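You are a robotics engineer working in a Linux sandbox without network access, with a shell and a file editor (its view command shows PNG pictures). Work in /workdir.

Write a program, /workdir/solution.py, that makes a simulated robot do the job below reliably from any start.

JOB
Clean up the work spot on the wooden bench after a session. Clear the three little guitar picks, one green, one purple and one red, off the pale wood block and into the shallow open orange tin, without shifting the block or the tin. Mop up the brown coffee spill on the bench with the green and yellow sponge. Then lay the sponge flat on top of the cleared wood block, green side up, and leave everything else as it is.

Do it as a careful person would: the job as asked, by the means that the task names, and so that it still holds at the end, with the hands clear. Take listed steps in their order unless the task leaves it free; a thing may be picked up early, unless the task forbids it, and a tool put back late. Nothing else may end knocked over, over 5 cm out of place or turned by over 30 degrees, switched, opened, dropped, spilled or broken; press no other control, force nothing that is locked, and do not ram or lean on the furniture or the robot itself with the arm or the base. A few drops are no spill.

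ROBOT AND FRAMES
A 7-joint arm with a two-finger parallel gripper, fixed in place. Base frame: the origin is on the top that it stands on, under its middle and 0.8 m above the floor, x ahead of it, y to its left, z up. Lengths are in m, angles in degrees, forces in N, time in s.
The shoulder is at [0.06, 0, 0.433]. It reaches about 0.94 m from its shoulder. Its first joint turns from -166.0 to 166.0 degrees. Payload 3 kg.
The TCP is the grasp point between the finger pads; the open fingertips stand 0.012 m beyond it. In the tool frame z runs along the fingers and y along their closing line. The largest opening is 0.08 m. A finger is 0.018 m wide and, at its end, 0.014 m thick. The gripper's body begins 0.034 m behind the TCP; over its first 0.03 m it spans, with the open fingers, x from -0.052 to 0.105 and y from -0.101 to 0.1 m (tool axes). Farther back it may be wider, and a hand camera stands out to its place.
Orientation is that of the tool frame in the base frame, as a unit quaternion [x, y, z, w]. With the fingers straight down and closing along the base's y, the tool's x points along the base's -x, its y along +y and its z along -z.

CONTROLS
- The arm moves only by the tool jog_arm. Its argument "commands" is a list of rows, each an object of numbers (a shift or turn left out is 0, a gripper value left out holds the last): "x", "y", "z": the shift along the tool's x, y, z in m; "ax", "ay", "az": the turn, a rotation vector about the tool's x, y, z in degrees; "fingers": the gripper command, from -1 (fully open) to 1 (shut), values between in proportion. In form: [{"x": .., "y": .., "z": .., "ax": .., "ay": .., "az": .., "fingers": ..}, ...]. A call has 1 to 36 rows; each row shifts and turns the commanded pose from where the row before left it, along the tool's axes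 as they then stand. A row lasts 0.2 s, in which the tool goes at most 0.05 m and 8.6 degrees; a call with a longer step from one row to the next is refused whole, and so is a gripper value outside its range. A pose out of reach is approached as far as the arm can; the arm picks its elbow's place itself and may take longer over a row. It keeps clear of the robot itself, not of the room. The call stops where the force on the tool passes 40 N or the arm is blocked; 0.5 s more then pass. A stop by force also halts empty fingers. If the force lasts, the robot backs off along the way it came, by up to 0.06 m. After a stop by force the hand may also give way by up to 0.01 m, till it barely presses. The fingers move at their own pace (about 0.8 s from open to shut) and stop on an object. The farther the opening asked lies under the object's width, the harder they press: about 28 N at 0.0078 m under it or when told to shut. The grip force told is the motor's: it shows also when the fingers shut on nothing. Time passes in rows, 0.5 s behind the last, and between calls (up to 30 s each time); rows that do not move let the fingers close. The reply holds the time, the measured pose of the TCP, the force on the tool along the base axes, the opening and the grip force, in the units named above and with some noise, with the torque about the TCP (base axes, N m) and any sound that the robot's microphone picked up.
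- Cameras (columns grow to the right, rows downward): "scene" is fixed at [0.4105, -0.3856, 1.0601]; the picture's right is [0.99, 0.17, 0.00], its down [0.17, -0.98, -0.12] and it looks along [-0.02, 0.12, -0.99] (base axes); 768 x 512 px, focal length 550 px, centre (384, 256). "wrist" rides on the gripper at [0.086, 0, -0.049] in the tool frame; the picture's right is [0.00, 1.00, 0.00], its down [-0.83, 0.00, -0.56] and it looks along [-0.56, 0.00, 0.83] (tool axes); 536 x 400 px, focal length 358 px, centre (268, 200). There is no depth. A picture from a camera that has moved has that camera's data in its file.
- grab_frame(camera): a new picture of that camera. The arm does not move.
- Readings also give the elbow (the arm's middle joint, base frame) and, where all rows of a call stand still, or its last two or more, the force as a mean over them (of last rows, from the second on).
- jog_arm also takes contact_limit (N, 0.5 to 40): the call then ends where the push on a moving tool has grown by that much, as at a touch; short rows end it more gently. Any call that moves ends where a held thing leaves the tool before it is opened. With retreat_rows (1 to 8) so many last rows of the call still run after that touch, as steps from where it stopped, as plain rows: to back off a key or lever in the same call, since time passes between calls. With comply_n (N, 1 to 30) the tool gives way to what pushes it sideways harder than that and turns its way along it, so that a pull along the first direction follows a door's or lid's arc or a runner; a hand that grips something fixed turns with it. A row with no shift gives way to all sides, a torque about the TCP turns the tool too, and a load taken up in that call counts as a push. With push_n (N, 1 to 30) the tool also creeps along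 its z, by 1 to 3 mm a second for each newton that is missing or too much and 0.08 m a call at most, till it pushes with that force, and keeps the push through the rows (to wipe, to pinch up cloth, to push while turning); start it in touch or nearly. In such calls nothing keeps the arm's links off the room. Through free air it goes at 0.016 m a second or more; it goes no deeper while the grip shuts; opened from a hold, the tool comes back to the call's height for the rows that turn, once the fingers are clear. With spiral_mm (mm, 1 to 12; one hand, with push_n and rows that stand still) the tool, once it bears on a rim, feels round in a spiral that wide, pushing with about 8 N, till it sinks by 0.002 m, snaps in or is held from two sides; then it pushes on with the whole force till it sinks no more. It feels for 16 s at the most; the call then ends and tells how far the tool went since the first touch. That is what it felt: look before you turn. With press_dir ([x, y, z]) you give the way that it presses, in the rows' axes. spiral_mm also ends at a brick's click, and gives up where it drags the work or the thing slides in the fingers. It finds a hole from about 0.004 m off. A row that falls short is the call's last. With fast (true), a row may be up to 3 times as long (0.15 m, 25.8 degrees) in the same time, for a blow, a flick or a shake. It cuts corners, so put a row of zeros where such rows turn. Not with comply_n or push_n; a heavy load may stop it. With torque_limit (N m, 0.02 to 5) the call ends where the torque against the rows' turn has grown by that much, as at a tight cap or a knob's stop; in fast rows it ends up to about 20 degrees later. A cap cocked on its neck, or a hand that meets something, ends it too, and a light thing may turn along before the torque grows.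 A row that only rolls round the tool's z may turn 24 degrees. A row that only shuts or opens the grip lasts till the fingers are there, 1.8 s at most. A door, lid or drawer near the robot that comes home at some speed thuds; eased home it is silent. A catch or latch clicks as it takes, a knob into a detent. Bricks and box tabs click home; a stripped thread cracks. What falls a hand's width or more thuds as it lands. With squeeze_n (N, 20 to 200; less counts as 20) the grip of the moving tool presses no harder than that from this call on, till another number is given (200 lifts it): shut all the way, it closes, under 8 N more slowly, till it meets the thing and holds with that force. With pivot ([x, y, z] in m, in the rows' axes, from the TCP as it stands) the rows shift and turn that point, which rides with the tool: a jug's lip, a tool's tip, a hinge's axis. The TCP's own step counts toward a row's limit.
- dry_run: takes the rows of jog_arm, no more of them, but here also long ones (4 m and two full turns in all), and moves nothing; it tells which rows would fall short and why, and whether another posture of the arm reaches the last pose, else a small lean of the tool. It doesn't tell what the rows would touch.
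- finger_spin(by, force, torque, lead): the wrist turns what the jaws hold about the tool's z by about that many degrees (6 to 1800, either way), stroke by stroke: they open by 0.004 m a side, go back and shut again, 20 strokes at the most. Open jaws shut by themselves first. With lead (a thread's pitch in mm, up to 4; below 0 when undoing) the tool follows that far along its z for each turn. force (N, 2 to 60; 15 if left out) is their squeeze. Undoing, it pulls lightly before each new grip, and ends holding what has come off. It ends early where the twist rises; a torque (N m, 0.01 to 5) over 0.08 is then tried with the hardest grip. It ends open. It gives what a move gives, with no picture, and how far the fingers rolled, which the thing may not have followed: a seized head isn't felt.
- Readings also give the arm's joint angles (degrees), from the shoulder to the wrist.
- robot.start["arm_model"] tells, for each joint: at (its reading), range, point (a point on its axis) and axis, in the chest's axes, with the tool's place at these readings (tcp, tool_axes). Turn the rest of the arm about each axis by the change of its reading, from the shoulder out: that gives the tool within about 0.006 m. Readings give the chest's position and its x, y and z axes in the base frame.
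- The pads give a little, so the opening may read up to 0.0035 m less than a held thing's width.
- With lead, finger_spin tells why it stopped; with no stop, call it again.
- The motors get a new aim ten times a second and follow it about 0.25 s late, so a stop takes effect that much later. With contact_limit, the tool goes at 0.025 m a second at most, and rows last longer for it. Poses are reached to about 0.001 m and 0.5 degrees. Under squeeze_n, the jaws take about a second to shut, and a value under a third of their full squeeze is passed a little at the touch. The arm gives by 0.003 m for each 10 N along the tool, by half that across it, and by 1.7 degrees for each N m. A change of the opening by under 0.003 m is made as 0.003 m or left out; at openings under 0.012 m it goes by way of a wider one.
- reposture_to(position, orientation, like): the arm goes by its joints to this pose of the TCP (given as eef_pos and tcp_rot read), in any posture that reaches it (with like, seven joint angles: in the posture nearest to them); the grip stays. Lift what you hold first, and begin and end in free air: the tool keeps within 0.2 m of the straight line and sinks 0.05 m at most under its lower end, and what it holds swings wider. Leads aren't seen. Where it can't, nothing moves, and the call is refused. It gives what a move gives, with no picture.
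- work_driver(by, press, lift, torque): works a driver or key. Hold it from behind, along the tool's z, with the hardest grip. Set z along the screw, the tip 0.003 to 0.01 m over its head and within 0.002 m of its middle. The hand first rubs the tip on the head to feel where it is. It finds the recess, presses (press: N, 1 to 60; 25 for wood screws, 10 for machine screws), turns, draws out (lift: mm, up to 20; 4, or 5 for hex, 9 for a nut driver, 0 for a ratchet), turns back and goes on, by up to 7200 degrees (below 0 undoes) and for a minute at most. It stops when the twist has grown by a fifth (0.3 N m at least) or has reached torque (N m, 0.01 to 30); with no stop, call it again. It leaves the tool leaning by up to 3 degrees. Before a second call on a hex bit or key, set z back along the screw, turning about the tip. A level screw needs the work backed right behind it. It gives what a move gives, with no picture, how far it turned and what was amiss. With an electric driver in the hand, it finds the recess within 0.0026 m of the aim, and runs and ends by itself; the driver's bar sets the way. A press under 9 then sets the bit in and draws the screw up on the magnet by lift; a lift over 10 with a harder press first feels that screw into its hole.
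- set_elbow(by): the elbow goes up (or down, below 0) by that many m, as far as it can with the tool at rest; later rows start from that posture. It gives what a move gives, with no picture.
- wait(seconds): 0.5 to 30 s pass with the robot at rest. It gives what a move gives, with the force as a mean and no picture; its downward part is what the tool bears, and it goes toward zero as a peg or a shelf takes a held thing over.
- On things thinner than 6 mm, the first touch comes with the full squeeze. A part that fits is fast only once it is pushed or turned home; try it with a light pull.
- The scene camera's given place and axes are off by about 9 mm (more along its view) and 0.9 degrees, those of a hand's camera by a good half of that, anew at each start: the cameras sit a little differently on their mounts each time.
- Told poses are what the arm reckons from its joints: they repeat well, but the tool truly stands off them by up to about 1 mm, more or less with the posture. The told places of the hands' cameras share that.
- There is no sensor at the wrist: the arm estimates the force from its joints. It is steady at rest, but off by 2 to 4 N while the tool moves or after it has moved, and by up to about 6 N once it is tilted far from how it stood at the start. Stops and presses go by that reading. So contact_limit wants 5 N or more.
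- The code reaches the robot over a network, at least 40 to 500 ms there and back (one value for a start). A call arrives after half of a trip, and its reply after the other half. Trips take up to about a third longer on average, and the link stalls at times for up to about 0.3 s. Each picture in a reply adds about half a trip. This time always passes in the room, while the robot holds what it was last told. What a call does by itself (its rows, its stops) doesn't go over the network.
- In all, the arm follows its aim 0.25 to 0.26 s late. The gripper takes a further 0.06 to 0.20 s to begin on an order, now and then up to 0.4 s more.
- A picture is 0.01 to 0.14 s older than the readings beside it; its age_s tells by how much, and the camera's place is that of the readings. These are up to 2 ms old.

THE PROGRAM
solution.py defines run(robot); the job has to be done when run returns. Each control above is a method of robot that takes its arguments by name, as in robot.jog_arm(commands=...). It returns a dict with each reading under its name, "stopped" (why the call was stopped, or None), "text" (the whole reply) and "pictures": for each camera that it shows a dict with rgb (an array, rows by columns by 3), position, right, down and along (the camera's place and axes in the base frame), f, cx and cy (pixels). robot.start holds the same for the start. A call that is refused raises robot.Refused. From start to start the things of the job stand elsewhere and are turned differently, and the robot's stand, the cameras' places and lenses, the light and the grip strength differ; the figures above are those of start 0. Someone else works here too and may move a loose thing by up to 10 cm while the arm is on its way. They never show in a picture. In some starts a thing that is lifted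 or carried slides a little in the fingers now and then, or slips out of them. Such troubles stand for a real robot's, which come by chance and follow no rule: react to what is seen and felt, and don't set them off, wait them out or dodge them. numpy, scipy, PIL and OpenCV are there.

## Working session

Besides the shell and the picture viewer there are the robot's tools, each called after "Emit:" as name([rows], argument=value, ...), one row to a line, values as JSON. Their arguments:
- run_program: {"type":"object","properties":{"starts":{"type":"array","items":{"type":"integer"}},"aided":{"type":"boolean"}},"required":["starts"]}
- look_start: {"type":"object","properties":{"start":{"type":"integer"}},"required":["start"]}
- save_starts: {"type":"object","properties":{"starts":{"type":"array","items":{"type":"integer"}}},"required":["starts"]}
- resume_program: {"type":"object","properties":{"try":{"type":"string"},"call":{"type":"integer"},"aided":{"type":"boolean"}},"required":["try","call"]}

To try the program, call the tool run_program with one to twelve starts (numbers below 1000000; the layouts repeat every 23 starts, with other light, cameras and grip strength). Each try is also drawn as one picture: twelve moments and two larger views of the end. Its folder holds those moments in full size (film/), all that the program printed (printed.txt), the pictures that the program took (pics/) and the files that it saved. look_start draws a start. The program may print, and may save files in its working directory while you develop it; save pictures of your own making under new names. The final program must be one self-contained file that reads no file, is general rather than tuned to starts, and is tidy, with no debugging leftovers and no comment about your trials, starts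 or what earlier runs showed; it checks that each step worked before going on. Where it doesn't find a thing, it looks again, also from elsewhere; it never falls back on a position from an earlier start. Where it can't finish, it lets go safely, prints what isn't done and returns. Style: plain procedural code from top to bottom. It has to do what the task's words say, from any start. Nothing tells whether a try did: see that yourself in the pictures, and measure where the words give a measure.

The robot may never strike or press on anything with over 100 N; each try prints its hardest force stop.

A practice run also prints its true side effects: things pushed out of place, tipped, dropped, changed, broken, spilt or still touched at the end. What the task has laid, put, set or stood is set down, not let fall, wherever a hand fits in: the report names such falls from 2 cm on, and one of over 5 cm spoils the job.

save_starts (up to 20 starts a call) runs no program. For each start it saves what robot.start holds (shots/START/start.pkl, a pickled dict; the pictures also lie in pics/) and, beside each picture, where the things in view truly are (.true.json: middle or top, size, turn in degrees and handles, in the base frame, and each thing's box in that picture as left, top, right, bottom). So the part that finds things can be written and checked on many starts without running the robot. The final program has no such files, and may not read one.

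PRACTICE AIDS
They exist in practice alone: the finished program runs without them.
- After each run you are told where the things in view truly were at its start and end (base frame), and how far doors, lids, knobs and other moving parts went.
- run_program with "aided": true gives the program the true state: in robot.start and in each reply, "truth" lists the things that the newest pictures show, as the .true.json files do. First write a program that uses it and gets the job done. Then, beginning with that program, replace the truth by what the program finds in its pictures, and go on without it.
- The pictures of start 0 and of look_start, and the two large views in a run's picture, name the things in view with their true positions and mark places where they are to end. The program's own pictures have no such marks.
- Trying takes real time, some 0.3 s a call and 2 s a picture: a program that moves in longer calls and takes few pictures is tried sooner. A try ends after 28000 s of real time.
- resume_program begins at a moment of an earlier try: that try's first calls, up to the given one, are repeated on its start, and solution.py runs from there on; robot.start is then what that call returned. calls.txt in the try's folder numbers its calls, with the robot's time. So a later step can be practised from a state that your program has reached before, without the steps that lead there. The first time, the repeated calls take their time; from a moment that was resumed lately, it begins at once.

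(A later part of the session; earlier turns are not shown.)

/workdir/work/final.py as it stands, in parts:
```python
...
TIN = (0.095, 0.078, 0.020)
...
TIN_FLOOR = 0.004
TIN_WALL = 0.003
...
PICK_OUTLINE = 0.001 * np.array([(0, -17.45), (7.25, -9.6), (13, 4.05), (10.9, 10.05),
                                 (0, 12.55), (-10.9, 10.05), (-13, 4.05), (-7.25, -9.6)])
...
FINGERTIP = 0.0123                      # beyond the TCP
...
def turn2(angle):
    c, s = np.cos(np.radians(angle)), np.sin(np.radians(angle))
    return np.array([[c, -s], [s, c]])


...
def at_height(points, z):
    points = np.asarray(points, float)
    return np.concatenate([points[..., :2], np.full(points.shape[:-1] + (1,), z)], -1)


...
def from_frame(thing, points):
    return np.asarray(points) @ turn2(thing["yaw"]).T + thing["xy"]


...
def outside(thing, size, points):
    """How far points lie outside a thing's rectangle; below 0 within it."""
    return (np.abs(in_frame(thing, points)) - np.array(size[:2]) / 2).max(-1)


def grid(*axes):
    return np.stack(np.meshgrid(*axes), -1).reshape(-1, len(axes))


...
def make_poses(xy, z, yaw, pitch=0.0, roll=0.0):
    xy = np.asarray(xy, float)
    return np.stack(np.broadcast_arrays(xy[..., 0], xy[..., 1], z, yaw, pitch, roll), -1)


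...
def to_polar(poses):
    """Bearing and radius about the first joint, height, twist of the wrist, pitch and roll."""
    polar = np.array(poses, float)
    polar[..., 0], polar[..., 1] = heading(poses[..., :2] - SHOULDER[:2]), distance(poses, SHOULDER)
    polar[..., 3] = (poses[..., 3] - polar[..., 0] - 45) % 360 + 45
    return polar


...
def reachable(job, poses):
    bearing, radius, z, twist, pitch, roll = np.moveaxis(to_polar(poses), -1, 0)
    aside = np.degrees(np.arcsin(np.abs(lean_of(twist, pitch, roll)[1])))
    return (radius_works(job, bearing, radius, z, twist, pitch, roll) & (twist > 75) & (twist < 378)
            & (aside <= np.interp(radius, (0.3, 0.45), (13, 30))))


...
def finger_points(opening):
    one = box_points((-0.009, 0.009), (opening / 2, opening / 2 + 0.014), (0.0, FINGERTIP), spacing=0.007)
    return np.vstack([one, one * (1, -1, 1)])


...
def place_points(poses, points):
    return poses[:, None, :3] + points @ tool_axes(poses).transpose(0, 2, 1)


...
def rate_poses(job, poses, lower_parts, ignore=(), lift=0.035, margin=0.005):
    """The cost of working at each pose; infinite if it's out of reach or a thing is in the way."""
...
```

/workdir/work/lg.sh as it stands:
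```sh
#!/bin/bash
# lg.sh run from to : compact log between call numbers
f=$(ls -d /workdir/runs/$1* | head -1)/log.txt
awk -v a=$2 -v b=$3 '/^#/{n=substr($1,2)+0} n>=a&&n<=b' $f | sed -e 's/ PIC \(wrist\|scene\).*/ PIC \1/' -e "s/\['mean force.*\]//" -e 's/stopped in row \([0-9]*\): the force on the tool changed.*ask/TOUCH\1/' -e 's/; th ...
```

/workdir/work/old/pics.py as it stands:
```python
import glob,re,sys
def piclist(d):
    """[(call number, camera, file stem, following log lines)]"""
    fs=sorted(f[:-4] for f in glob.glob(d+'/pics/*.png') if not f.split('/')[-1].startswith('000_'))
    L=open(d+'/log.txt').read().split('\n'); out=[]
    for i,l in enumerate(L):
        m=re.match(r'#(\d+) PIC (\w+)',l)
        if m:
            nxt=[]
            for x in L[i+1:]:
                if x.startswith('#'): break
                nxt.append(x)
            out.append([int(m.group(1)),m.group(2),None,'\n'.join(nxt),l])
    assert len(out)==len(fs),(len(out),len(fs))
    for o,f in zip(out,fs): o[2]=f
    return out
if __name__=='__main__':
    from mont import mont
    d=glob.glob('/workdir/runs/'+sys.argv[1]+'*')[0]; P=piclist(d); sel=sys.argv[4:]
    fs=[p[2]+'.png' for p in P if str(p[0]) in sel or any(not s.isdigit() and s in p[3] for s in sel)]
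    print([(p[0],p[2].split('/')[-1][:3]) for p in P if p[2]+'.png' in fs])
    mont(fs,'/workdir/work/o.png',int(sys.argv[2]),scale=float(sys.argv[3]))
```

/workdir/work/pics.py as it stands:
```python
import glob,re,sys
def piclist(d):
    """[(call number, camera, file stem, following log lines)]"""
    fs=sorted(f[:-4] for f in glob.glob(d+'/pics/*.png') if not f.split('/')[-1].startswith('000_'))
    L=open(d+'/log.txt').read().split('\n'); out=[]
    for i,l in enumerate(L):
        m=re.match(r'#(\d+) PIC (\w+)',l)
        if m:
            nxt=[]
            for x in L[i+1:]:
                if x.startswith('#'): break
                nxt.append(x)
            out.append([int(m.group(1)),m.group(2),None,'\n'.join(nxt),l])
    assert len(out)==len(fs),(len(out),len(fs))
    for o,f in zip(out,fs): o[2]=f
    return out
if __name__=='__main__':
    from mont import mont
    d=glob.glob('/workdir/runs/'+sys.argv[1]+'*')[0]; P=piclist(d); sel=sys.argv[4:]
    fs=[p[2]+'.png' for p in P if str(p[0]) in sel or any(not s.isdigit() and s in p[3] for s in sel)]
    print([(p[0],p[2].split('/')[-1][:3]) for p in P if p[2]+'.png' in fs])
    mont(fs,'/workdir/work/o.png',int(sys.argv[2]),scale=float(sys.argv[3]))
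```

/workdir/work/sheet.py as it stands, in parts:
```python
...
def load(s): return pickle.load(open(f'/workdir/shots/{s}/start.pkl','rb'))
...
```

Emit:
run_program(starts=[60,24,26,29,36], aided=true)

```text
start 60: the program ran to its end; ended at 694 s after 471 calls; force stops 0; side effects: none; picture: runs/019_start60/film.png
truly, at the start (base frame, m): guitar pick middle [0.533, 0.145, 0.046], turned 171.0 degrees; orange pick tin middle [0.433, -0.013, 0.01], turned 35.0 degrees; guitar pick middle [0.502, 0.128, 0.046], turned 0.0 degrees; guitar pick middle [0.568, 0.123, 0.046], turned 64.0 degrees; sponge middle [0.803, 0.022, 0.016]; wood block middle [0.502, 0.13, 0.023], turned 0.0 degrees; backup drive erase key middle [0.485, 0.332, 0.053], slid to -0.0 (shut 0.0, open 0.002); egg shaker middle [0.692, 0.15, 0.02], turned 30.0 degrees; metronome tempo weight middle [0.782, 0.255, 0.14], slid to 0.04 (shut 0.0, open 0.075); metronome release switch middle [0.782, 0.229, 0.036], turned to -7.0 degrees (shut -7.0, open 7.0); metronome pendulum middle [0.782, 0.26, 0.047], turned to -0.0 degrees (shut -32.0, open 32.0); backup drive middle [0.45, 0.39, 0.025], turned 0.0 degrees; metronome middle [0.782, 0.293, 0.11], turned 0.0 degrees; rechargeable cell middle [0.265, 0.161, 0.006], turned 0.0 degrees; rechargeable cell middle [0.229, 0.161, 0.006], turned 0.0 degrees; rechargeable cell middle [0.193, 0.161, 0.006], turned 0.0 degrees
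truly, at the end (base frame, m): guitar pick middle [0.439, -0.029, 0.007], turned -122.0 degrees; orange pick tin middle [0.433, -0.013, 0.01], turned 35.0 degrees; guitar pick middle [0.438, -0.018, 0.006], turned -177.0 degrees; guitar pick middle [0.432, -0.01, 0.005], turned 58.0 degrees; sponge middle [0.502, 0.131, 0.061]; wood block middle [0.502, 0.13, 0.023], turned 0.0 degrees; backup drive erase key middle [0.485, 0.332, 0.053], slid to -0.0 (shut 0.0, open 0.002); egg shaker middle [0.692, 0.15, 0.02], turned 30.0 degrees; rechargeable cell middle [0.265, 0.161, 0.006], turned 0.0 degrees; backup drive middle [0.45, 0.39, 0.025], turned 0.0 degrees; rechargeable cell middle [0.229, 0.161, 0.006], turned 0.0 degrees; metronome tempo weight middle [0.782, 0.255, 0.14], slid to 0.04 (shut 0.0, open 0.075); rechargeable cell middle [0.193, 0.161, 0.006], turned 0.0 degrees; metronome release switch middle [0.782, 0.229, 0.036], turned to -7.0 degrees (shut -7.0, open 7.0); metronome pendulum middle [0.782, 0.26, 0.047], turned to -0.0 degrees (shut -32.0, open 32.0); metronome middle [0.782, 0.293, 0.11], turned 0.0 degrees
truly, parts that move: backup drive erase key slides from 0 (shut) to 2 (open) mm: -0 at the start, -0 to -0 on the way, -0 at the end; metronome tempo weight slides from 0 (shut) to 75 (open) mm: 40 at the start, 40 to 40 on the way, 40 at the end; metronome release switch turns from -7 (shut) to 7 (open) degrees: -7 at the start, -7 to -7 on the way, -7 at the end; metronome pendulum turns from -32 (shut) to 32 (open) degrees: -0 at the start, -0 to -0 on the way, -0 at the end; metronome winding key turns from 0 (shut) to 360 (open) degrees: 0 at the start, 0 to 0 on the way, 0 at the end; backup drive copy key slides from 0 (shut) to 2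 (open) mm: -0 at the start, -0 to -0 on the way, -0 at the end; cell charger refresh key slides from 0 (shut) to 2 (open) mm: -0 at the start, -0 to -0 on the way, -0 at the end; cell tester test key slides from 0 (shut) to 2 (open) mm: -0 at the start, -0 to -0 on the way, -0 at the end
Not done, or not seen to be: putting all picks into the tin.
t 694.0 cpu 49

start 24: the program ran to its end; ended at 545 s after 348 calls; force stops 0; side effects: none; picture: runs/019_start24/film.png
truly, at the start (base frame, m): guitar pick middle [0.387, 0.117, 0.046], turned -139.0 degrees; orange pick tin middle [0.3, 0.278, 0.01], turned 113.0 degrees; guitar pick middle [0.444, 0.128, 0.046], turned 0.0 degrees; guitar pick middle [0.488, 0.14, 0.046], turned -168.0 degrees; sponge middle [0.725, 0.025, 0.016]; wood block middle [0.444, 0.13, 0.023], turned 0.0 degrees; backup drive copy key middle [0.415, 0.332, 0.053], slid to -0.0 (shut 0.0, open 0.002); mug middle [0.19, 0.45, 0.048], turned 40.0 degrees; backup drive erase key middle [0.485, 0.332, 0.053], slid to -0.0 (shut 0.0, open 0.002); backup drive middle [0.45, 0.39, 0.025], turned 0.0 degrees; rechargeable cell middle [0.207, 0.16, 0.006], turned 0.0 degrees; rechargeable cell middle [0.171, 0.16, 0.006], turned 0.0 degrees; rechargeable cell middle [0.135, 0.16, 0.006], turned 0.0 degrees; cell charger refresh key middle [0.01, 0.366, 0.033], slid to -0.0 (shut 0.0, open 0.002); cell tester middle [0.004, 0.2, 0.014], turned 0.0 degrees; cell charger middle [-0.03, 0.41, 0.015], turned 0.0 degrees
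truly, at the end (base frame, m): orange pick tin middle [0.3, 0.278, 0.01], turned 113.0 degrees; sponge middle [0.444, 0.13, 0.061]; wood block middle [0.445, 0.13, 0.023], turned 0.0 degrees; backup drive erase key middle [0.485, 0.332, 0.053], slid to -0.0 (shut 0.0, open 0.002); egg shaker middle [0.634, 0.15, 0.02], turned 30.0 degrees; rechargeable cell middle [0.207, 0.16, 0.006], turned 0.0 degrees; backup drive middle [0.45, 0.39, 0.025], turned 0.0 degrees; rechargeable cell middle [0.171, 0.16, 0.006], turned 0.0 degrees; metronome tempo weight middle [0.724, 0.255, 0.14], slid to 0.04 (shut 0.0, open 0.075); metronome release switch middle [0.724, 0.229, 0.036], turned to -7.0 degrees (shut -7.0, open 7.0); metronome pendulum middle [0.724, 0.26, 0.047], turned to -0.0 degrees (shut -32.0, open 32.0); metronome middle [0.724, 0.293, 0.11], turned 0.0 degrees; metronome winding key middle [0.797, 0.312, 0.04], turned to 0.0 degrees (shut 0.0, open 360.0)
truly, parts that move: backup drive copy key slides from 0 (shut) to 2 (open) mm: -0 at the start, -0 to -0 on the way, -0 at the end; backup drive erase key slides from 0 (shut) to 2 (open) mm: -0 at the start, -0 to -0 on the way, -0 at the end; cell charger refresh key slides from 0 (shut) to 2 (open) mm: -0 at the start, -0 to -0 on the way, -0 at the end; metronome tempo weight slides from 0 (shut) to 75 (open) mm: 40 at the start, 40 to 40 on the way, 40 at the end; metronome release switch turns from -7 (shut) to 7 (open) degrees: -7 at the start, -7 to -7 on the way, -7 at the end; metronome pendulum turns from -32 (shut) to 32 (open) degrees: -0 at the start, -0 to -0 on the way, -0 at the end; metronome winding key turns from 0 (shut) to 360 (open) degrees: 0 at the start, 0 to 0 on the way, 0 at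 the end
All done.
t 544.6 cpu 39

start 26: the program ran to its end; ended at 151 s after 100 calls; force stops 0; side effects: none; picture: runs/019_start26/film.png
truly, at the start (base frame, m): guitar pick middle [0.266, 0.447, 0.046], turned 45.0 degrees; orange pick tin middle [0.18, 0.27, 0.01], turned -123.0 degrees; guitar pick middle [0.301, 0.482, 0.046], turned 45.0 degrees; guitar pick middle [0.314, 0.513, 0.046], turned -170.0 degrees; sponge middle [0.489, 0.517, 0.016]; wood block middle [0.3, 0.484, 0.023], turned 45.0 degrees; mug middle [-0.113, 0.523, 0.048], turned 85.0 degrees; backup drive copy key middle [0.13, 0.599, 0.053], slid to -0.0 (shut 0.0, open 0.002); rechargeable cell middle [0.111, 0.338, 0.006], turned 45.0 degrees; rechargeable cell middle [0.085, 0.312, 0.006], turned 45.0 degrees; backup drive middle [0.113, 0.665, 0.025], turned 45.0 degrees; rechargeable cell middle [0.06, 0.287, 0.006], turned 45.0 degrees; cell charger middle [-0.24, 0.339, 0.015], turned 45.0 degrees; rechargeable cell middle [0.034, 0.261, 0.006], turned 45.0 degrees; cell tester test key middle [-0.037, 0.223, 0.031], slid to -0.0 (shut 0.0, open 0.002); backup drive erase key middle [0.179, 0.648, 0.053], slid to -0.0 (shut 0.0, open 0.002)
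truly, at the end (base frame, m): guitar pick middle [0.192, 0.349, 0.001], turned 37.0 degrees; orange pick tin middle [0.157, 0.206, 0.01], turned -124.0 degrees; guitar pick middle [0.301, 0.482, 0.046], turned 45.0 degrees; guitar pick middle [0.314, 0.513, 0.046], turned -170.0 degrees; sponge middle [0.489, 0.517, 0.016]; wood block middle [0.3, 0.483, 0.023], turned 45.0 degrees; rechargeable cell middle [0.111, 0.338, 0.006], turned 45.0 degrees; rechargeable cell middle [0.085, 0.312, 0.006], turned 45.0 degrees; rechargeable cell middle [0.06, 0.287, 0.006], turned 45.0 degrees; rechargeable cell middle [0.034, 0.261, 0.006], turned 45.0 degrees; backup drive copy key middle [0.13, 0.599, 0.053], slid to -0.0 (shut 0.0, open 0.002); cell tester test key middle [-0.037, 0.223, 0.031], slid to -0.0 (shut 0.0, open 0.002); cell tester middle [-0.061, 0.222, 0.014], turned 45.0 degrees; backup drive erase key middle [0.179, 0.648, 0.053], slid to -0.0 (shut 0.0, open 0.002); backup drive middle [0.113, 0.665, 0.025], turned 45.0 degrees; mug middle [-0.113, 0.523, 0.048], turned 85.0 degrees
truly, parts that move: backup drive copy key slides from 0 (shut) to 2 (open) mm: -0 at the start, -0 to -0 on the way, -0 at the end; cell tester test key slides from 0 (shut) to 2 (open) mm: -0 at the start, -0 to -0 on the way, -0 at the end; backup drive erase key slides from 0 (shut) to 2 (open) mm: -0 at the start, -0 to -0 on the way, -0 at the end; metronome release switch turns from -7 (shut) to 7 (open) degrees: -7 at the start, -7 to -7 on the way, -7 at the end; cell charger refresh key slides from 0 (shut) to 2 (open) mm: -0 at the start, -0 to -0 on the way, -0 at the end
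Stopped, as the hand can't get into the tin.
Not done, or not seen to be: putting all picks into the tin; mopping up the spill; laying the sponge on the block.
t 150.4 cpu 16

start 29: the program ran to its end; ended at 403 s after 290 calls; force stops 0; side effects: none; picture: runs/019_start29/film.png
truly, at the start (base frame, m): guitar pick middle [0.466, 0.12, 0.046], turned 58.0 degrees; orange pick tin middle [0.366, 0.17, 0.01], turned 0.0 degrees; guitar pick middle [0.526, 0.128, 0.046], turned 0.0 degrees; guitar pick middle [0.59, 0.131, 0.046], turned -164.0 degrees; sponge middle [0.505, -0.103, 0.016]; wood block middle [0.526, 0.13, 0.023], turned 0.0 degrees; backup drive copy key middle [0.415, 0.332, 0.053], slid to -0.0 (shut 0.0, open 0.002); backup drive erase key middle [0.485, 0.332, 0.053], slid to -0.0 (shut 0.0, open 0.002); rechargeable cell middle [0.289, 0.16, 0.006], turned 0.0 degrees; rechargeable cell middle [0.253, 0.16, 0.006], turned 0.0 degrees; rechargeable cell middle [0.217, 0.16, 0.006], turned 0.0 degrees; backup drive middle [0.45, 0.39, 0.025], turned 0.0 degrees; rechargeable cell middle [0.181, 0.16, 0.006], turned 0.0 degrees; egg shaker middle [0.716, 0.15, 0.02], turned 30.0 degrees; cell tester middle [0.086, 0.2, 0.014], turned 0.0 degrees; metronome tempo weight middle [0.806, 0.255, 0.14], slid to 0.04 (shut 0.0, open 0.075)
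truly, at the end (base frame, m): guitar pick middle [0.356, 0.175, 0.006], turned 109.0 degrees; orange pick tin middle [0.366, 0.17, 0.01], turned 0.0 degrees; guitar pick middle [0.366, 0.169, 0.005], turned 23.0 degrees; guitar pick middle [0.369, 0.149, 0.006], turned 171.0 degrees; sponge middle [0.526, 0.129, 0.061]; wood block middle [0.527, 0.131, 0.023], turned 0.0 degrees; backup drive erase key middle [0.485, 0.332, 0.053], slid to -0.0 (shut 0.0, open 0.002); egg shaker middle [0.716, 0.15, 0.02], turned 30.0 degrees; rechargeable cell middle [0.289, 0.16, 0.006], turned 0.0 degrees; rechargeable cell middle [0.253, 0.16, 0.006], turned 0.0 degrees; backup drive middle [0.45, 0.39, 0.025], turned 0.0 degrees; metronome tempo weight middle [0.806, 0.255, 0.14], slid to 0.04 (shut 0.0, open 0.075); rechargeable cell middle [0.217, 0.16, 0.006], turned 0.0 degrees; metronome release switch middle [0.806, 0.229, 0.036], turned to -7.0 degrees (shut -7.0, open 7.0); metronome pendulum middle [0.806, 0.26, 0.047], turned to -0.0 degrees (shut -32.0, open 32.0); metronome middle [0.806, 0.293, 0.11], turned 0.0 degrees
truly, parts that move: backup drive copy key slides from 0 (shut) to 2 (open) mm: -0 at the start, -0 to -0 on the way, -0 at the end; backup drive erase key slides from 0 (shut) to 2 (open) mm: -0 at the start, -0 to -0 on the way, -0 at the end; metronome tempo weight slides from 0 (shut) to 75 (open) mm: 40 at the start, 40 to 40 on the way, 40 at the end; metronome release switch turns from -7 (shut) to 7 (open) degrees: -7 at the start, -7 to -7 on the way, -7 at the end; metronome pendulum turns from -32 (shut) to 32 (open) degrees: -0 at the start, -0 to -0 on the way, -0 at the end; cell charger refresh key slides from 0 (shut) to 2 (open)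 mm: -0 at the start, -0 to -0 on the way, -0 at the end
All done.
t 403.0 cpu 34

start 36: the program ran to its end; ended at 486 s after 341 calls; force stops 0; side effects: sponge was dropped, not set down; picture: runs/019_start36/film.png
truly, at the start (base frame, m): guitar pick middle [0.39, 0.128, 0.046], turned 0.0 degrees; orange pick tin middle [0.286, 0.252, 0.01], turned -179.0 degrees; guitar pick middle [0.44, 0.128, 0.046], turned 0.0 degrees; guitar pick middle [0.49, 0.115, 0.046], turned -91.0 degrees; sponge middle [0.546, -0.077, 0.016]; wood block middle [0.44, 0.13, 0.023], turned 0.0 degrees; egg shaker middle [0.63, 0.15, 0.02], turned 30.0 degrees; metronome release switch middle [0.72, 0.229, 0.036], turned to -7.0 degrees (shut -7.0, open 7.0); backup drive erase key middle [0.485, 0.332, 0.053], slid to -0.0 (shut 0.0, open 0.002); backup drive copy key middle [0.415, 0.332, 0.053], slid to -0.0 (shut 0.0, open 0.002); rechargeable cell middle [0.203, 0.16, 0.006], turned 0.0 degrees; metronome pendulum middle [0.72, 0.26, 0.047], turned to -0.0 degrees (shut -32.0, open 32.0)
truly, at the end (base frame, m): guitar pick middle [0.288, 0.229, 0.006], turned 158.0 degrees; orange pick tin middle [0.286, 0.252, 0.01], turned -179.0 degrees; guitar pick middle [0.269, 0.256, 0.005], turned 69.0 degrees; guitar pick middle [0.298, 0.242, 0.005], turned -68.0 degrees; sponge middle [0.445, 0.132, 0.061]; wood block middle [0.446, 0.133, 0.023], turned 0.0 degrees; backup drive copy key middle [0.415, 0.332, 0.053], slid to -0.0 (shut 0.0, open 0.002); backup drive erase key middle [0.485, 0.332, 0.053], slid to -0.0 (shut 0.0, open 0.002); egg shaker middle [0.63, 0.15, 0.02], turned 30.0 degrees; backup drive middle [0.45, 0.39, 0.025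], turned 0.0 degrees; rechargeable cell middle [0.167, 0.16, 0.006], turned 0.0 degrees; rechargeable cell middle [0.131, 0.16, 0.006], turned 0.0 degrees; metronome release switch middle [0.72, 0.229, 0.036], turned to -7.0 degrees (shut -7.0, open 7.0); metronome pendulum middle [0.72, 0.26, 0.047], turned to -0.0 degrees (shut -32.0, open 32.0); metronome middle [0.72, 0.293, 0.11], turned 0.0 degrees; mug middle [0.19, 0.45, 0.048], turned 40.0 degrees
truly, parts that move: metronome release switch turns from -7 (shut) to 7 (open) degrees: -7 at the start, -7 to -7 on the way, -7 at the end; backup drive erase key slides from 0 (shut) to 2 (open) mm: -0 at the start, -0 to -0 on the way, -0 at the end; backup drive copy key slides from 0 (shut) to 2 (open) mm: -0 at the start, -0 to -0 on the way, -0 at the end; metronome pendulum turns from -32 (shut) to 32 (open) degrees: -0 at the start, -0 to -0 on the way, -0 at the end; cell charger refresh key slides from 0 (shut) to 2 (open) mm: -0 at the start, -0 to -0 on the way, -0 at the end
All done.
t 485.4 cpu 42
```

```bash
cd /workdir/work; python3 summ.py 019; ./lg.sh 019_start26 25 100 170 | grep -v "^#.* repo"
```

```text
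019_start24 (9.7) h P !drop-pick@47 h P !drop-pick@66 h P h P h P COUNT SEARCH B (10.1) h P G W !drop-sponge@286 st36 B (10.4) G D | in tin:3 bl1 tin0 sp1 z0.061 wz0.020
019_start26 (10.3) h P !drop-pick@48 h MOVED-or68mm@59 P !drop-pick@65 h P | in tin:0 bl1 tin68 sp192 z0.016 
019_start29 (9.9) h P !drop-pick@57 h P !drop-pick@73 h P h P h P G W !drop-sponge@216 st136 G W B (10.1) D | in tin:3 bl1 tin0 sp2 z0.061 wz0.020
019_start36 (10.3) h P !drop-pick@42 h P !drop-pick@60 h P h P h P slip@149 COUNT SEARCH B (10.2) h P G W B (8.6) D !drop-sponge@295 G B (8.5) D | in tin:3 bl7 tin0 sp1 z0.061 wz0.018
019_start60 (9.8) h P !drop-pick@42 h P !drop-pick@59 h P h P slip@109 <heard: thud>@109 h P h P COUNT SEARCH B (10.4) G W !drop-sponge@393 G W B (10.5) D | in tin:3 bl0 tin0 sp1 z0.061 wz0.019
#28 3  t43.6 [0.3034,0.477,0.1648] y-20 p0 F [0.4,-0.5,-0.8] op 0.08 g 0.1 q [62,25,0,130,0,25,-96]   
#29 PIC wrist
  = picks_on_block_level  -> [{yaw:44.81,z:0.05049,mf:0.1338,colour:purple,on_wood:True,xy:[0.2963,0.4763]},{yaw:189.3,z:0.04865,mf:0.1589,colour:red,on_wood:True,xy:[0.3
  = fit_mount  -> [-0.0073,-0.0009,0.0054,0.0025,0.0031,0.0024]
  = fit_block  -> {xy:[0.2993,0.4835],yaw:45,z:0,score:10.26}
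#30 PIC scene
  = see_tin  -> {xy:[0.1726,0.2674],yaw:145.9,z:0,mf:0.5512}
  = see_sponge  -> {xy:[0.485,0.5165],yaw:103.7,z:0.045,mf:0.3662}
  = see_spill  -> {xy:[0.3109,0.2409],yaw:78.36,length:0.08054,z:0}
  = see_tin  -> None
  = see_sponge  -> {xy:[0.4847,0.5163],yaw:103.7,z:0.045,mf:0.3264}
  = see_spill  -> {xy:[0.321,0.236],yaw:54.59,length:0.08649,z:0}
  = survey  -> None
>> clear_picks
#33 1  t53.8 [0.1996,0.2628,0.13] y-23 p0 F [-0.2,-0.2,0.1] op 0.08 g 0.0 q [62,12,-2,171,-6,-3,-90]   
#34 PIC wrist
  = see_tin  -> {xy:[0.1796,0.2696],yaw:146.6,z:0,mf:0.5639}
#35 1  t55.4 [0.2056,0.2739,0.1654] y-23 p0 F [0.4,-0.1,-1.0] op 0.08 g 0.1 q [57,3,4,171,-3,6,-93]   
#38 PIC wrist
  = loose_picks  -> [{yaw:189.7,z:0.045,mf:0.1654,colour:red,on_wood:True,xy:[0.3153,0.5098]},{yaw:45.14,z:0.045,mf:0.1699,colour:purple,on_wood:True,xy:[0.2994,0.4836]},
>> hover_over_pick
  = pinch red [[0.3166,0.5078,0.0573,256.6587,0.0,0.0],0.02439,1.247] skew 23
  = pinch purple [[0.3011,0.4819,0.0573,404.1351,0.0,0.0],0.03,2.517] skew 89
  = pinch green [[0.2629,0.4502,0.0573,337.3311,0.0,0.0],0.02439,0.2386] skew 23
  = pinch green [[0.2629,0.4502,0.0573,337.3311,0.0,0.0],0.02439,0.2386] skew 23
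#40 2  t62.6 [0.2621,0.4504,0.1075] y-23 p0 F [0.3,-0.1,-0.1] op 0.08 g 0.1 q [64,30,2,135,-4,15,-89]   
#41 PIC wrist
  = loose_picks  -> [{yaw:44.75,z:0.045,mf:0.1074,colour:purple,on_wood:True,xy:[0.2995,0.4843]},{yaw:189.8,z:0.045,mf:0.118,colour:red,on_wood:True,xy:[0.3155,0.5105]},{
  = pinch green [[0.2628,0.4504,0.0573,338.3997,0.0,0.0],0.02439,0.1613] skew 23
  = hover_over_pick  -> {yaw:45.4,z:0.045,mf:0.1559,colour:green,on_wood:True,xy:[0.2637,0.4482],pinch:[0.2628,0.4504,0.0573,338.3997,0.0,0.0],width:0.02439}
>> take_pick
#42 1  t65.1 [0.262,0.45,0.1074] y-23 p0 F [0.5,-0.2,0.1] op 0.0311 g 0.0 q [64,30,2,135,-4,15,-89]   
#43 3  t66.5 [0.2631,0.4513,0.0639] y-22 p0 F [0.3,0.9,-0.6] op 0.0311 g 0.1 q [64,37,1,132,-5,10,-89]   
#44 13  cont t69.5 [0.2632,0.4504,0.0572] y-22 p0 F [-0.3,-0.6,-0.1] op 0.0311 g 0.1 q [64,38,1,132,-5,10,-89] TOUCH11  
#45 1  t70.7 [0.2632,0.4504,0.0572] y-22 p0 F [-0.6,-0.3,-0.2] op 0.0235 g 12.1 q [64,38,1,132,-5,10,-89]   
#46 2  t71.9 [0.263,0.4496,0.0869] y-22 p0 F [0.5,-0.1,-1.1] op 0.0235 g 11.9 q [63,33,2,134,-5,12,-89]   
  = take_pick  -> None
>> put_pick
#47 2  t73.1 [0.2626,0.4499,0.1296] y-22 p0 F [-0.9,-0.2,-2.3] op 0.0235 g 12.4 q [62,26,3,136,-5,17,-89]   
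INJECT drop pick [0.2533,0.4107,0.1304,-22.2602,-0.1125,0.0221]
#50 PIC wrist
  = see_tin  -> {xy:[0.1794,0.2694],yaw:146.7,z:0,mf:0.6025}
  = put_pick  -> None
#51 1  t80.4 [0.2039,0.2607,0.1301] y-24 p0 F [0.1,0.1,-1.5] op 0.08 g 0.2 q [61,12,-1,171,-2,-3,-94]   
#52 1  t81.5 [0.2101,0.2714,0.1657] y-24 p0 F [1.2,-0.4,-1.4] op 0.08 g 0.1 q [59,3,2,171,-1,6,-94]   
#55 PIC wrist
  = loose_picks  -> [{yaw:189.5,z:0.045,mf:0.1635,colour:red,on_wood:True,xy:[0.3153,0.5098]},{yaw:45,z:0.045,mf:0.1659,colour:purple,on_wood:True,xy:[0.2994,0.4836]},{ya
>> hover_over_pick
  = pinch red [[0.3166,0.5078,0.0573,256.4789,0.0,0.0],0.02439,1.24] skew 23
  = pinch purple [[0.3011,0.4819,0.0573,404.005,0.0,0.0],0.03,2.509] skew 89
  = pinch green [[0.1975,0.3453,0.0123,281.1375,0.0,0.0],0.02439,1.125] skew 23
  = pinch green [[0.1975,0.3453,0.0123,281.1375,0.0,0.0],0.02439,1.125] skew 23
#58 3  t91.2 [0.1977,0.3453,0.062] y-79 p-0 F [-0.2,0.3,-1.7] op 0.08 g 0.0 q [69,32,0,154,2,-6,-34]   
#59 PIC wrist
  = loose_picks  -> [{yaw:214.2,z:0,mf:0.1755,colour:green,on_wood:True,xy:[0.1946,0.3476]}]
  = pinch green [[0.1967,0.3464,0.0123,281.193,0.0,0.0],0.02439,0.6765] skew 23
  = hover_over_pick  -> {yaw:214.2,z:0,mf:0.1755,colour:green,on_wood:True,xy:[0.1946,0.3476],pinch:[0.1967,0.3464,0.0123,281.193,0.0,0.0],width:0.02439}
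>> take_pick
#60 1  t93.6 [0.1976,0.3449,0.0621] y-79 p-0 F [0.1,0.4,-2.0] op 0.0317 g 0.0 q [69,32,0,154,2,-6,-34]   
#61 3  t95.0 [0.1966,0.3468,0.0197] y-79 p0 F [-0.4,-1.1,0.4] op 0.0317 g 0.1 q [68,40,1,149,1,-9,-34]   
#62 13  cont t98.0 [0.1974,0.3466,0.0123] y-79 p-0 F [0.1,0.3,0.3] op 0.0317 g 0.1 q [68,42,0,148,1,-11,-34] TOUCH11  
#63 1  t99.2 [0.1974,0.3466,0.0123] y-79 p-0 F [-0.1,0.3,-0.1] op 0.0235 g 12.0 q [68,42,0,148,1,-11,-34]   
#64 2  t100.4 [0.1971,0.3469,0.0424] y-79 p-0 F [-0.3,0.1,-2.6] op 0.0235 g 11.8 q [68,36,0,152,1,-8,-34]   
  = take_pick  -> None
>> put_pick
#65 3  t101.9 [0.1966,0.3461,0.1295] y-79 p0 F [-0.2,0.9,-1.8] op 0.0235 g 11.0 q [69,17,0,159,1,5,-33]   
INJECT drop pick [0.1966,0.3461,0.1295,-78.8045,-0.0,0.0]
#67 PIC wrist
  = see_tin  -> {xy:[0.1562,0.2046],yaw:145.8,z:0,cut:True,mf:0.43}
#68 1  t107.6 [0.2061,0.2688,0.1506] y-54 p0 F [1.0,1.4,-1.9] op 0.0214 g 0.0 q [59,7,2,171,-4,3,-61]   
#70 PIC wrist
  = see_tin  -> {xy:[0.1559,0.2047],yaw:146,z:0,mf:0.6548}
  = put_pick  -> None
#71 1  t111.5 [0.2345,0.251,0.1498] y-25 p-0 F [-1.4,0.6,-0.5] op 0.08 g 0.0 q [52,7,2,171,-2,3,-98]   
#72 1  t112.5 [0.2366,0.2547,0.1654] y-25 p-0 F [-1.2,-0.4,-0.4] op 0.08 g 0.1 q [50,3,4,171,0,7,-99]   
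#75 PIC wrist
  = loose_picks  -> [{yaw:189.3,z:0.045,mf:0.1651,colour:red,on_wood:True,xy:[0.315,0.5097]},{yaw:44.86,z:0.045,mf:0.1667,colour:purple,on_wood:True,xy:[0.2991,0.4836]},{
>> hover_over_pick
  = pinch red [[0.3163,0.5078,0.0573,256.3252,0.0,0.0],0.02439,1.203] skew 23
  = pinch purple [[0.3008,0.4818,0.0573,403.8616,0.0,0.0],0.03,2.488] skew 89
  = pinch green [[0.1972,0.341,0.0123,285.0252,0.0,0.0],0.02458,0.7928] skew 19
  = pinch green [[0.1972,0.341,0.0123,285.0252,0.0,0.0],0.02458,0.7928] skew 19
#76 1  t118.3 [0.3184,0.4782,0.1649] y-17 p-0 F [0.3,-0.4,-0.7] op 0.08 g 0.1 q [59,26,2,128,-2,26,-100]   
#79 3  t123.2 [0.1964,0.341,0.0617] y-75 p0 F [-0.2,-0.5,0.1] op 0.08 g 0.0 q [68,32,0,154,0,-5,-37]   
#80 PIC wrist
  = loose_picks  -> [{yaw:214.3,z:0,mf:0.1537,colour:green,on_wood:True,xy:[0.1941,0.3472]}]
  = pinch green [[0.1968,0.3423,0.0123,285.3002,0.0,0.0],0.02458,0.3292] skew 19
  = hover_over_pick  -> {yaw:214.3,z:0,mf:0.1537,colour:green,on_wood:True,xy:[0.1941,0.3472],pinch:[0.1968,0.3423,0.0123,285.3002,0.0,0.0],width:0.02458}
>> take_pick
#81 1  t125.8 [0.1965,0.3407,0.0617] y-75 p0 F [0.0,-0.6,-0.2] op 0.0315 g 0.0 q [68,32,0,154,0,-6,-37]   
#82 3  t127.2 [0.1967,0.3421,0.0196] y-74 p-0 F [0.2,-0.1,0.0] op 0.0315 g 0.0 q [68,41,0,150,0,-11,-37]   
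#83 13  cont t130.1 [0.1971,0.3425,0.0123] y-74 p-0 F [-0.8,-0.3,-0.8] op 0.0315 g 0.0 q [68,42,0,149,0,-11,-37] TOUCH11  
#84 1  t131.2 [0.1971,0.3425,0.0124] y-75 p-0 F [-0.8,0.4,-0.8] op 0.0235 g 12.1 q [68,42,0,149,0,-11,-37]   
#85 2  t132.4 [0.1969,0.3421,0.0422] y-75 p0 F [-0.2,0.2,-0.9] op 0.0235 g 12.2 q [68,36,0,152,0,-8,-37]   
  = take_pick  -> None
>> put_pick
#86 3  t133.9 [0.1972,0.3423,0.1299] y-75 p-0 F [1.4,0.7,-0.6] op 0.0235 g 11.9 q [68,16,0,159,0,4,-36]   
#89 PIC wrist
  = see_tin  -> {xy:[0.156,0.2047],yaw:145.8,z:0,mf:0.6006}
>> let_go
#92 3  t143.0 [0.1967,0.3422,0.0418] y-75 p-0 F [-0.3,0.1,-0.8] op 0.0235 g 11.6 q [67,36,0,152,-1,-8,-36]   
#93 10  cont t145.9 [0.1966,0.343,0.0122] y-75 p0 F [0.9,0.4,1.8] op 0.0235 g 12.2 q [69,42,0,149,-1,-11,-36] TOUCH10  
#94 1  t147.3 [0.1965,0.343,0.0123] y-75 p0 F [0.0,0.3,0.2] op 0.0607 g 0.0 q [69,42,0,149,-1,-11,-36]   
#95 2  t148.5 [0.1962,0.3423,0.0594] y-75 p0 F [1.2,0.4,-1.6] op 0.0605 g 0.1 q [69,32,0,154,-1,-6,-36]   
#96 6  t150.4 [0.1965,0.3424,0.2003] y-75 p0 F [0.1,-0.5,-1.8] op 0.0605 g 0.0 q [66,1,2,162,0,18,-36]   
  = let_go  -> None
```

View /workdir/runs/019_start26/film.png

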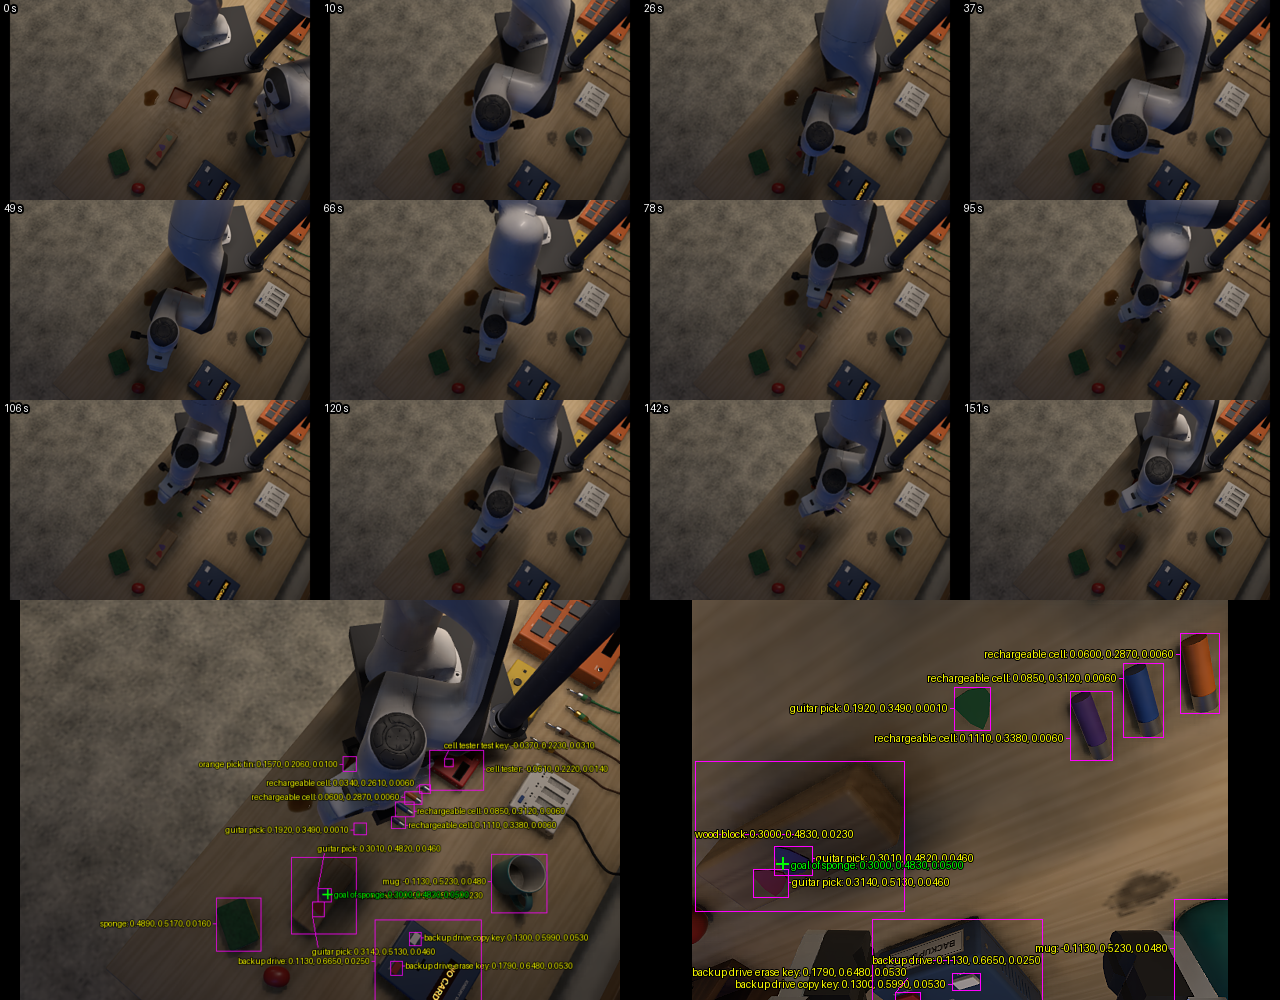

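```bash
cd /workdir/work
grep -n "slip\|left the tool" ../runs/019_start36/log.txt ../runs/019_start60/log.txt | cut -c1-200; ./lg.sh 019_start36 140 152 170 | grep -v "pinch\|loose"; ./lg.sh 019_start60 101 111 170 | grep -v "pinch\|loose"; python3 - <<'E'
import re,ast
for r in('36','60','24'):
    last=None
    for l in open('../runs/019_start%s/log.txt'%r):
        if ' PIC ' in l:
            T=ast.literal_eval(l[l.index('['):]); g=sorted(c for n,c,y in T if n=='guitar' and c[2]<.05); b=[c[:2] for n,c,y in T if n=='wood b']
            s=str(g).replace(' ','')+str(b)
            if len(g)==3 and b and s!=last: print(r,l.split()[0],s); last=s
E
```

```text
../runs/019_start36/log.txt:243:#149 jog_ 2  t203.1 [0.3949, 0.1347, 0.1306] y-67 p-0 F [-0.1, 0.4, -1.1] op 0.0208 g 0.1 q [20, 16, 1, 160, -2, 4, -90] stopped in row 2: the held thing left the tool;
../runs/019_start60/log.txt:186:#109 repo 0  t159.4 [0.4577, -0.0191, 0.1301] y-17 p-0 F [-0.1, -1.2, -0.3] op 0.0249 g 0.1 q [-5, 18, 2, 154, -1, 7, -165] the held thing left the tool; the commanded 
#140 repo 0  t190.1 [0.4445,0.1252,0.1655] y-36 p0 F [0.6,0.1,0.2] op 0.0797 g 0.0 q [19,12,-1,155,0,14,-126]   
#141 repo 0  t191.8 [0.3939,0.135,0.1654] y-68 p-0 F [0.7,-0.9,0.6] op 0.0797 g 0.1 q [22,7,0,162,1,10,-91]   
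#142 2  t193.0 [0.3931,0.1353,0.1068] y-68 p0 F [-1.3,-0.8,0.0] op 0.0797 g 0.1 q [23,21,0,159,0,0,-90]   
#143 PIC wrist
>> take_pick
#144 1  t195.3 [0.3929,0.1353,0.1069] y-68 p0 F [-1.1,-0.7,0.3] op 0.0313 g 0.0 q [23,21,0,159,0,0,-90]   
#145 3  t196.6 [0.3945,0.1348,0.0646] y-67 p0 F [0.0,2.2,0.6] op 0.0313 g 0.0 q [23,31,-1,156,0,-7,-90]   
#146 13  cont t199.4 [0.395,0.135,0.0575] y-67 p-0 F [-0.2,1.4,2.1] op 0.0313 g 0.0 q [22,32,0,155,-1,-7,-90] TOUCH10  
#147 1  t200.5 [0.3949,0.1349,0.0575] y-67 p-0 F [-0.3,1.2,1.3] op 0.0236 g 7.5 q [22,32,0,155,-1,-7,-90]   
#148 2  t201.6 [0.3946,0.1348,0.0869] y-67 p-0 F [0.4,1.2,-0.2] op 0.0236 g 8.1 q [21,26,0,158,-1,-3,-90]   
  = take_pick  -> None
>> put_pick
#149 2  t203.1 [0.3949,0.1347,0.1306] y-67 p-0 F [-0.1,0.4,-1.1] op 0.0208 g 0.1 q [20,16,1,160,-2,4,-90] stopped in row 2: the held thing left the tool
#150 1  t204.0 [0.3949,0.1347,0.1304] y-67 p-0 F [-0.1,0.4,-1.1] op 0.0208 g 0.2 q [20,16,1,160,-2,4,-90]   
#151 repo 0  t205.5 [0.3025,0.2346,0.13] y-42 p0 F [0.9,-0.6,-0.6] op 0.0208 g 0.1 q [43,14,0,164,-5,1,-90]   
#152 PIC wrist
  = see_tin  -> {xy:[0.2842,0.2521],yaw:90.43,z:0,mf:0.969}
  = put_pick  -> None
#101 PIC wrist
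>> take_pick
#102 1  t148.2 [0.5025,0.1293,0.1068] y1 p0 F [-2.2,-0.4,-1.6] op 0.0371 g 0.1 q [16,28,0,142,0,11,-165]   
#103 3  t149.8 [0.5018,0.1295,0.0645] y1 p0 F [-1.0,-0.5,-0.5] op 0.0371 g 0.1 q [17,35,0,139,-1,6,-164]   
#104 13  cont t152.9 [0.5023,0.129,0.0576] y1 p-0 F [-0.1,0.2,-1.6] op 0.0371 g 0.0 q [16,36,0,138,-1,6,-164] TOUCH11  
#105 1  t154.1 [0.5023,0.129,0.0576] y1 p-0 F [0.0,0.0,-1.9] op 0.029 g 10.1 q [16,36,0,138,-1,6,-164]   
#106 2  t155.3 [0.5017,0.1292,0.0873] y1 p-0 F [0.6,-0.4,-0.7] op 0.029 g 9.7 q [15,31,1,140,-2,9,-164]   
  = take_pick  -> None
>> put_pick
#107 2  t156.6 [0.5011,0.1292,0.1295] y1 p-0 F [0.2,-0.7,-2.1] op 0.029 g 10.2 q [14,23,2,143,-2,14,-163]   
#108 repo 0  t157.8 [0.4976,0.0969,0.1298] y-3 p-0 F [0.3,-0.1,0.0] op 0.029 g 9.9 q [11,22,1,145,-2,13,-164]   
#109 repo 0  t159.4 [0.4577,-0.0191,0.1301] y-17 p-0 F [-0.1,-1.2,-0.3] op 0.0249 g 0.1 q [-5,18,2,154,-1,7,-165] the held thing left the tool o  ['heard: thud']
#110 repo 0  t160.5 [0.457,-0.0196,0.13] y-17 p-0 F [0.1,0.7,-1.0] op 0.0249 g 0.1 q [-2,18,0,154,4,7,-169]   
#111 PIC wrist
  = see_tin  -> {xy:[0.4317,-0.0124],yaw:125.4,z:0,mf:1.412}
  = put_pick  -> None
36 #6 [[0.39,0.128,0.046],[0.44,0.128,0.046],[0.49,0.115,0.046]][[0.44, 0.13]]
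36 #46 [[0.391,0.129,0.046],[0.439,0.129,0.046],[0.491,0.115,0.046]][[0.441, 0.131]]
36 #64 [[0.393,0.129,0.046],[0.437,0.13,0.046],[0.493,0.116,0.046]][[0.443, 0.131]]
36 #95 [[0.298,0.242,0.005],[0.393,0.13,0.046],[0.437,0.13,0.046]][[0.443, 0.132]]
36 #134 [[0.269,0.256,0.005],[0.298,0.242,0.005],[0.394,0.13,0.046]][[0.445, 0.132]]
36 #152 [[0.269,0.256,0.005],[0.298,0.242,0.005],[0.372,0.193,0.001]][[0.446, 0.133]]
36 #232 [[0.269,0.256,0.005],[0.288,0.229,0.006],[0.298,0.242,0.005]][[0.446, 0.133]]
60 #6 [[0.502,0.128,0.046],[0.533,0.145,0.046],[0.568,0.123,0.046]][[0.502, 0.13]]
60 #45 [[0.503,0.129,0.046],[0.534,0.145,0.046],[0.564,0.122,0.046]][[0.503, 0.13]]
60 #62 [[0.503,0.129,0.046],[0.534,0.145,0.046],[0.566,0.118,0.046]][[0.503, 0.13]]
60 #94 [[0.432,-0.01,0.005],[0.503,0.128,0.046],[0.534,0.145,0.046]][[0.503, 0.13]]
60 #111 [[0.432,-0.01,0.005],[0.438,-0.018,0.006],[0.534,0.145,0.046]][[0.503, 0.13]]
60 #131 [[0.432,-0.01,0.005],[0.438,-0.018,0.006],[0.535,0.124,0.046]][[0.502, 0.13]]
60 #156 [[0.432,-0.01,0.005],[0.438,-0.018,0.006],[0.439,-0.029,0.007]][[0.502, 0.13]]
24 #7 [[0.387,0.117,0.046],[0.444,0.128,0.046],[0.488,0.14,0.046]][[0.444, 0.13]]
24 #54 [[0.365,0.077,0.001],[0.444,0.128,0.046],[0.487,0.14,0.046]][[0.444, 0.13]]
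24 #75 [[0.365,0.077,0.001],[0.421,0.213,0.001],[0.444,0.128,0.046]][[0.444, 0.13]]
24 #113 [[0.294,0.273,0.005],[0.365,0.077,0.001],[0.421,0.213,0.001]][[0.445, 0.13]]
24 #147 [[0.294,0.273,0.005],[0.318,0.283,0.005],[0.421,0.213,0.001]][[0.445, 0.13]]
24 #167 [[0.294,0.273,0.005],[0.318,0.283,0.005],[0.425,0.2,0.001]][[0.445, 0.13]]
24 #252 [[0.28,0.271,0.006],[0.294,0.273,0.005],[0.318,0.283,0.005]][[0.445, 0.13]]
```

```bash
cd /workdir/work; cat > t_rel.py <<'E'
import pickle,sys
exec(open('final.py').read())
job=pickle.load(open('../runs/019_start26/job.pkl','rb')); tin=job['tin']; print(tin['xy'],tin['yaw'])
job['opening']=.021; held=at_height(PICK_OUTLINE@turn2(67).T,FINGERTIP); job['held']={'points':held}
for margin in (.005,.002):
 for fall in (.002,.017,.03,.044):
  o=grid(np.linspace(-0.028, 0.028, 9), np.linspace(-0.021, 0.021, 7),np.arange(0, 360, 10),(0,-12,-25,-35,15,25,35,45,55),(0,-12,12))
  poses=make_poses(from_frame(tin,o[:,:2]),0.,o[:,2],o[:,3],o[:,4]); parts=np.vstack([finger_points(.032),held])
  pl=place_points(poses,parts); poses[:,2]=TIN_FLOOR+fall-pl[...,2].min(1); pl=place_points(poses,parts)
  need=(pl[...,2]<.023); need[:,-8:]=True
  room=np.where(need,-outside(tin,TIN,pl),1).min(1)-TIN_WALL
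  i=np.flatnonzero(room>.002); c=rate_poses(job,poses[i],parts,('tin',),lift=.025,margin=margin); ok=i[np.isfinite(c)]
  print(margin,fall,len(i),reachable(job,poses[i]).sum(),len(ok),sorted(set((int(p[4]),int(p[5])) for p in poses[ok])), np.round(to_polar(poses[ok[:2]]),3).tolist())
E
python3 t_rel.py; python3 pics.py 019_start26 3 0.9 50 70 89
```

```text
[0.1559841  0.20468979] 145.77285887657723
0.005 0.002 9336 1905 0 [] []
0.005 0.017 32674 5398 0 [] []
0.005 0.03 46628 8461 4 [(-35, 12), (-25, 12), (25, -12), (35, -12)] [[57.596, 0.244, 0.054, 312.404, -25.0, 12.0], [57.596, 0.244, 0.054, 322.404, -35.0, 12.0]]
0.005 0.044 46628 7121 32 [(-35, 12), (-25, 0), (-25, 12), (-12, 12), (15, -12), (15, 0), (25, -12), (25, 0), (35, -12)] [[57.596, 0.244, 0.068, 302.404, -12.0, 12.0], [57.596, 0.244, 0.068, 312.404, -25.0, 12.0]]
0.002 0.002 9336 1905 0 [] []
0.002 0.017 32674 5398 0 [] []
0.002 0.03 46628 8461 14 [(-35, 12), (-25, 12), (15, -12), (25, -12), (35, -12)] [[57.596, 0.244, 0.054, 312.404, -25.0, 12.0], [57.596, 0.244, 0.054, 322.404, -25.0, 12.0]]
0.002 0.044 46628 7121 102 [(-35, 12), (-25, 0), (-25, 12), (-12, -12), (-12, 12), (0, -12), (15, -12), (15, 0), (25, -12), (25, 0), (35, -12)] [[57.596, 0.244, 0.068, 302.404, -12.0, 12.0], [57.596, 0.244, 0.068, 312.404, -12.0, 12.0]]
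[(50, '065'), (70, '092'), (89, '115')]
```

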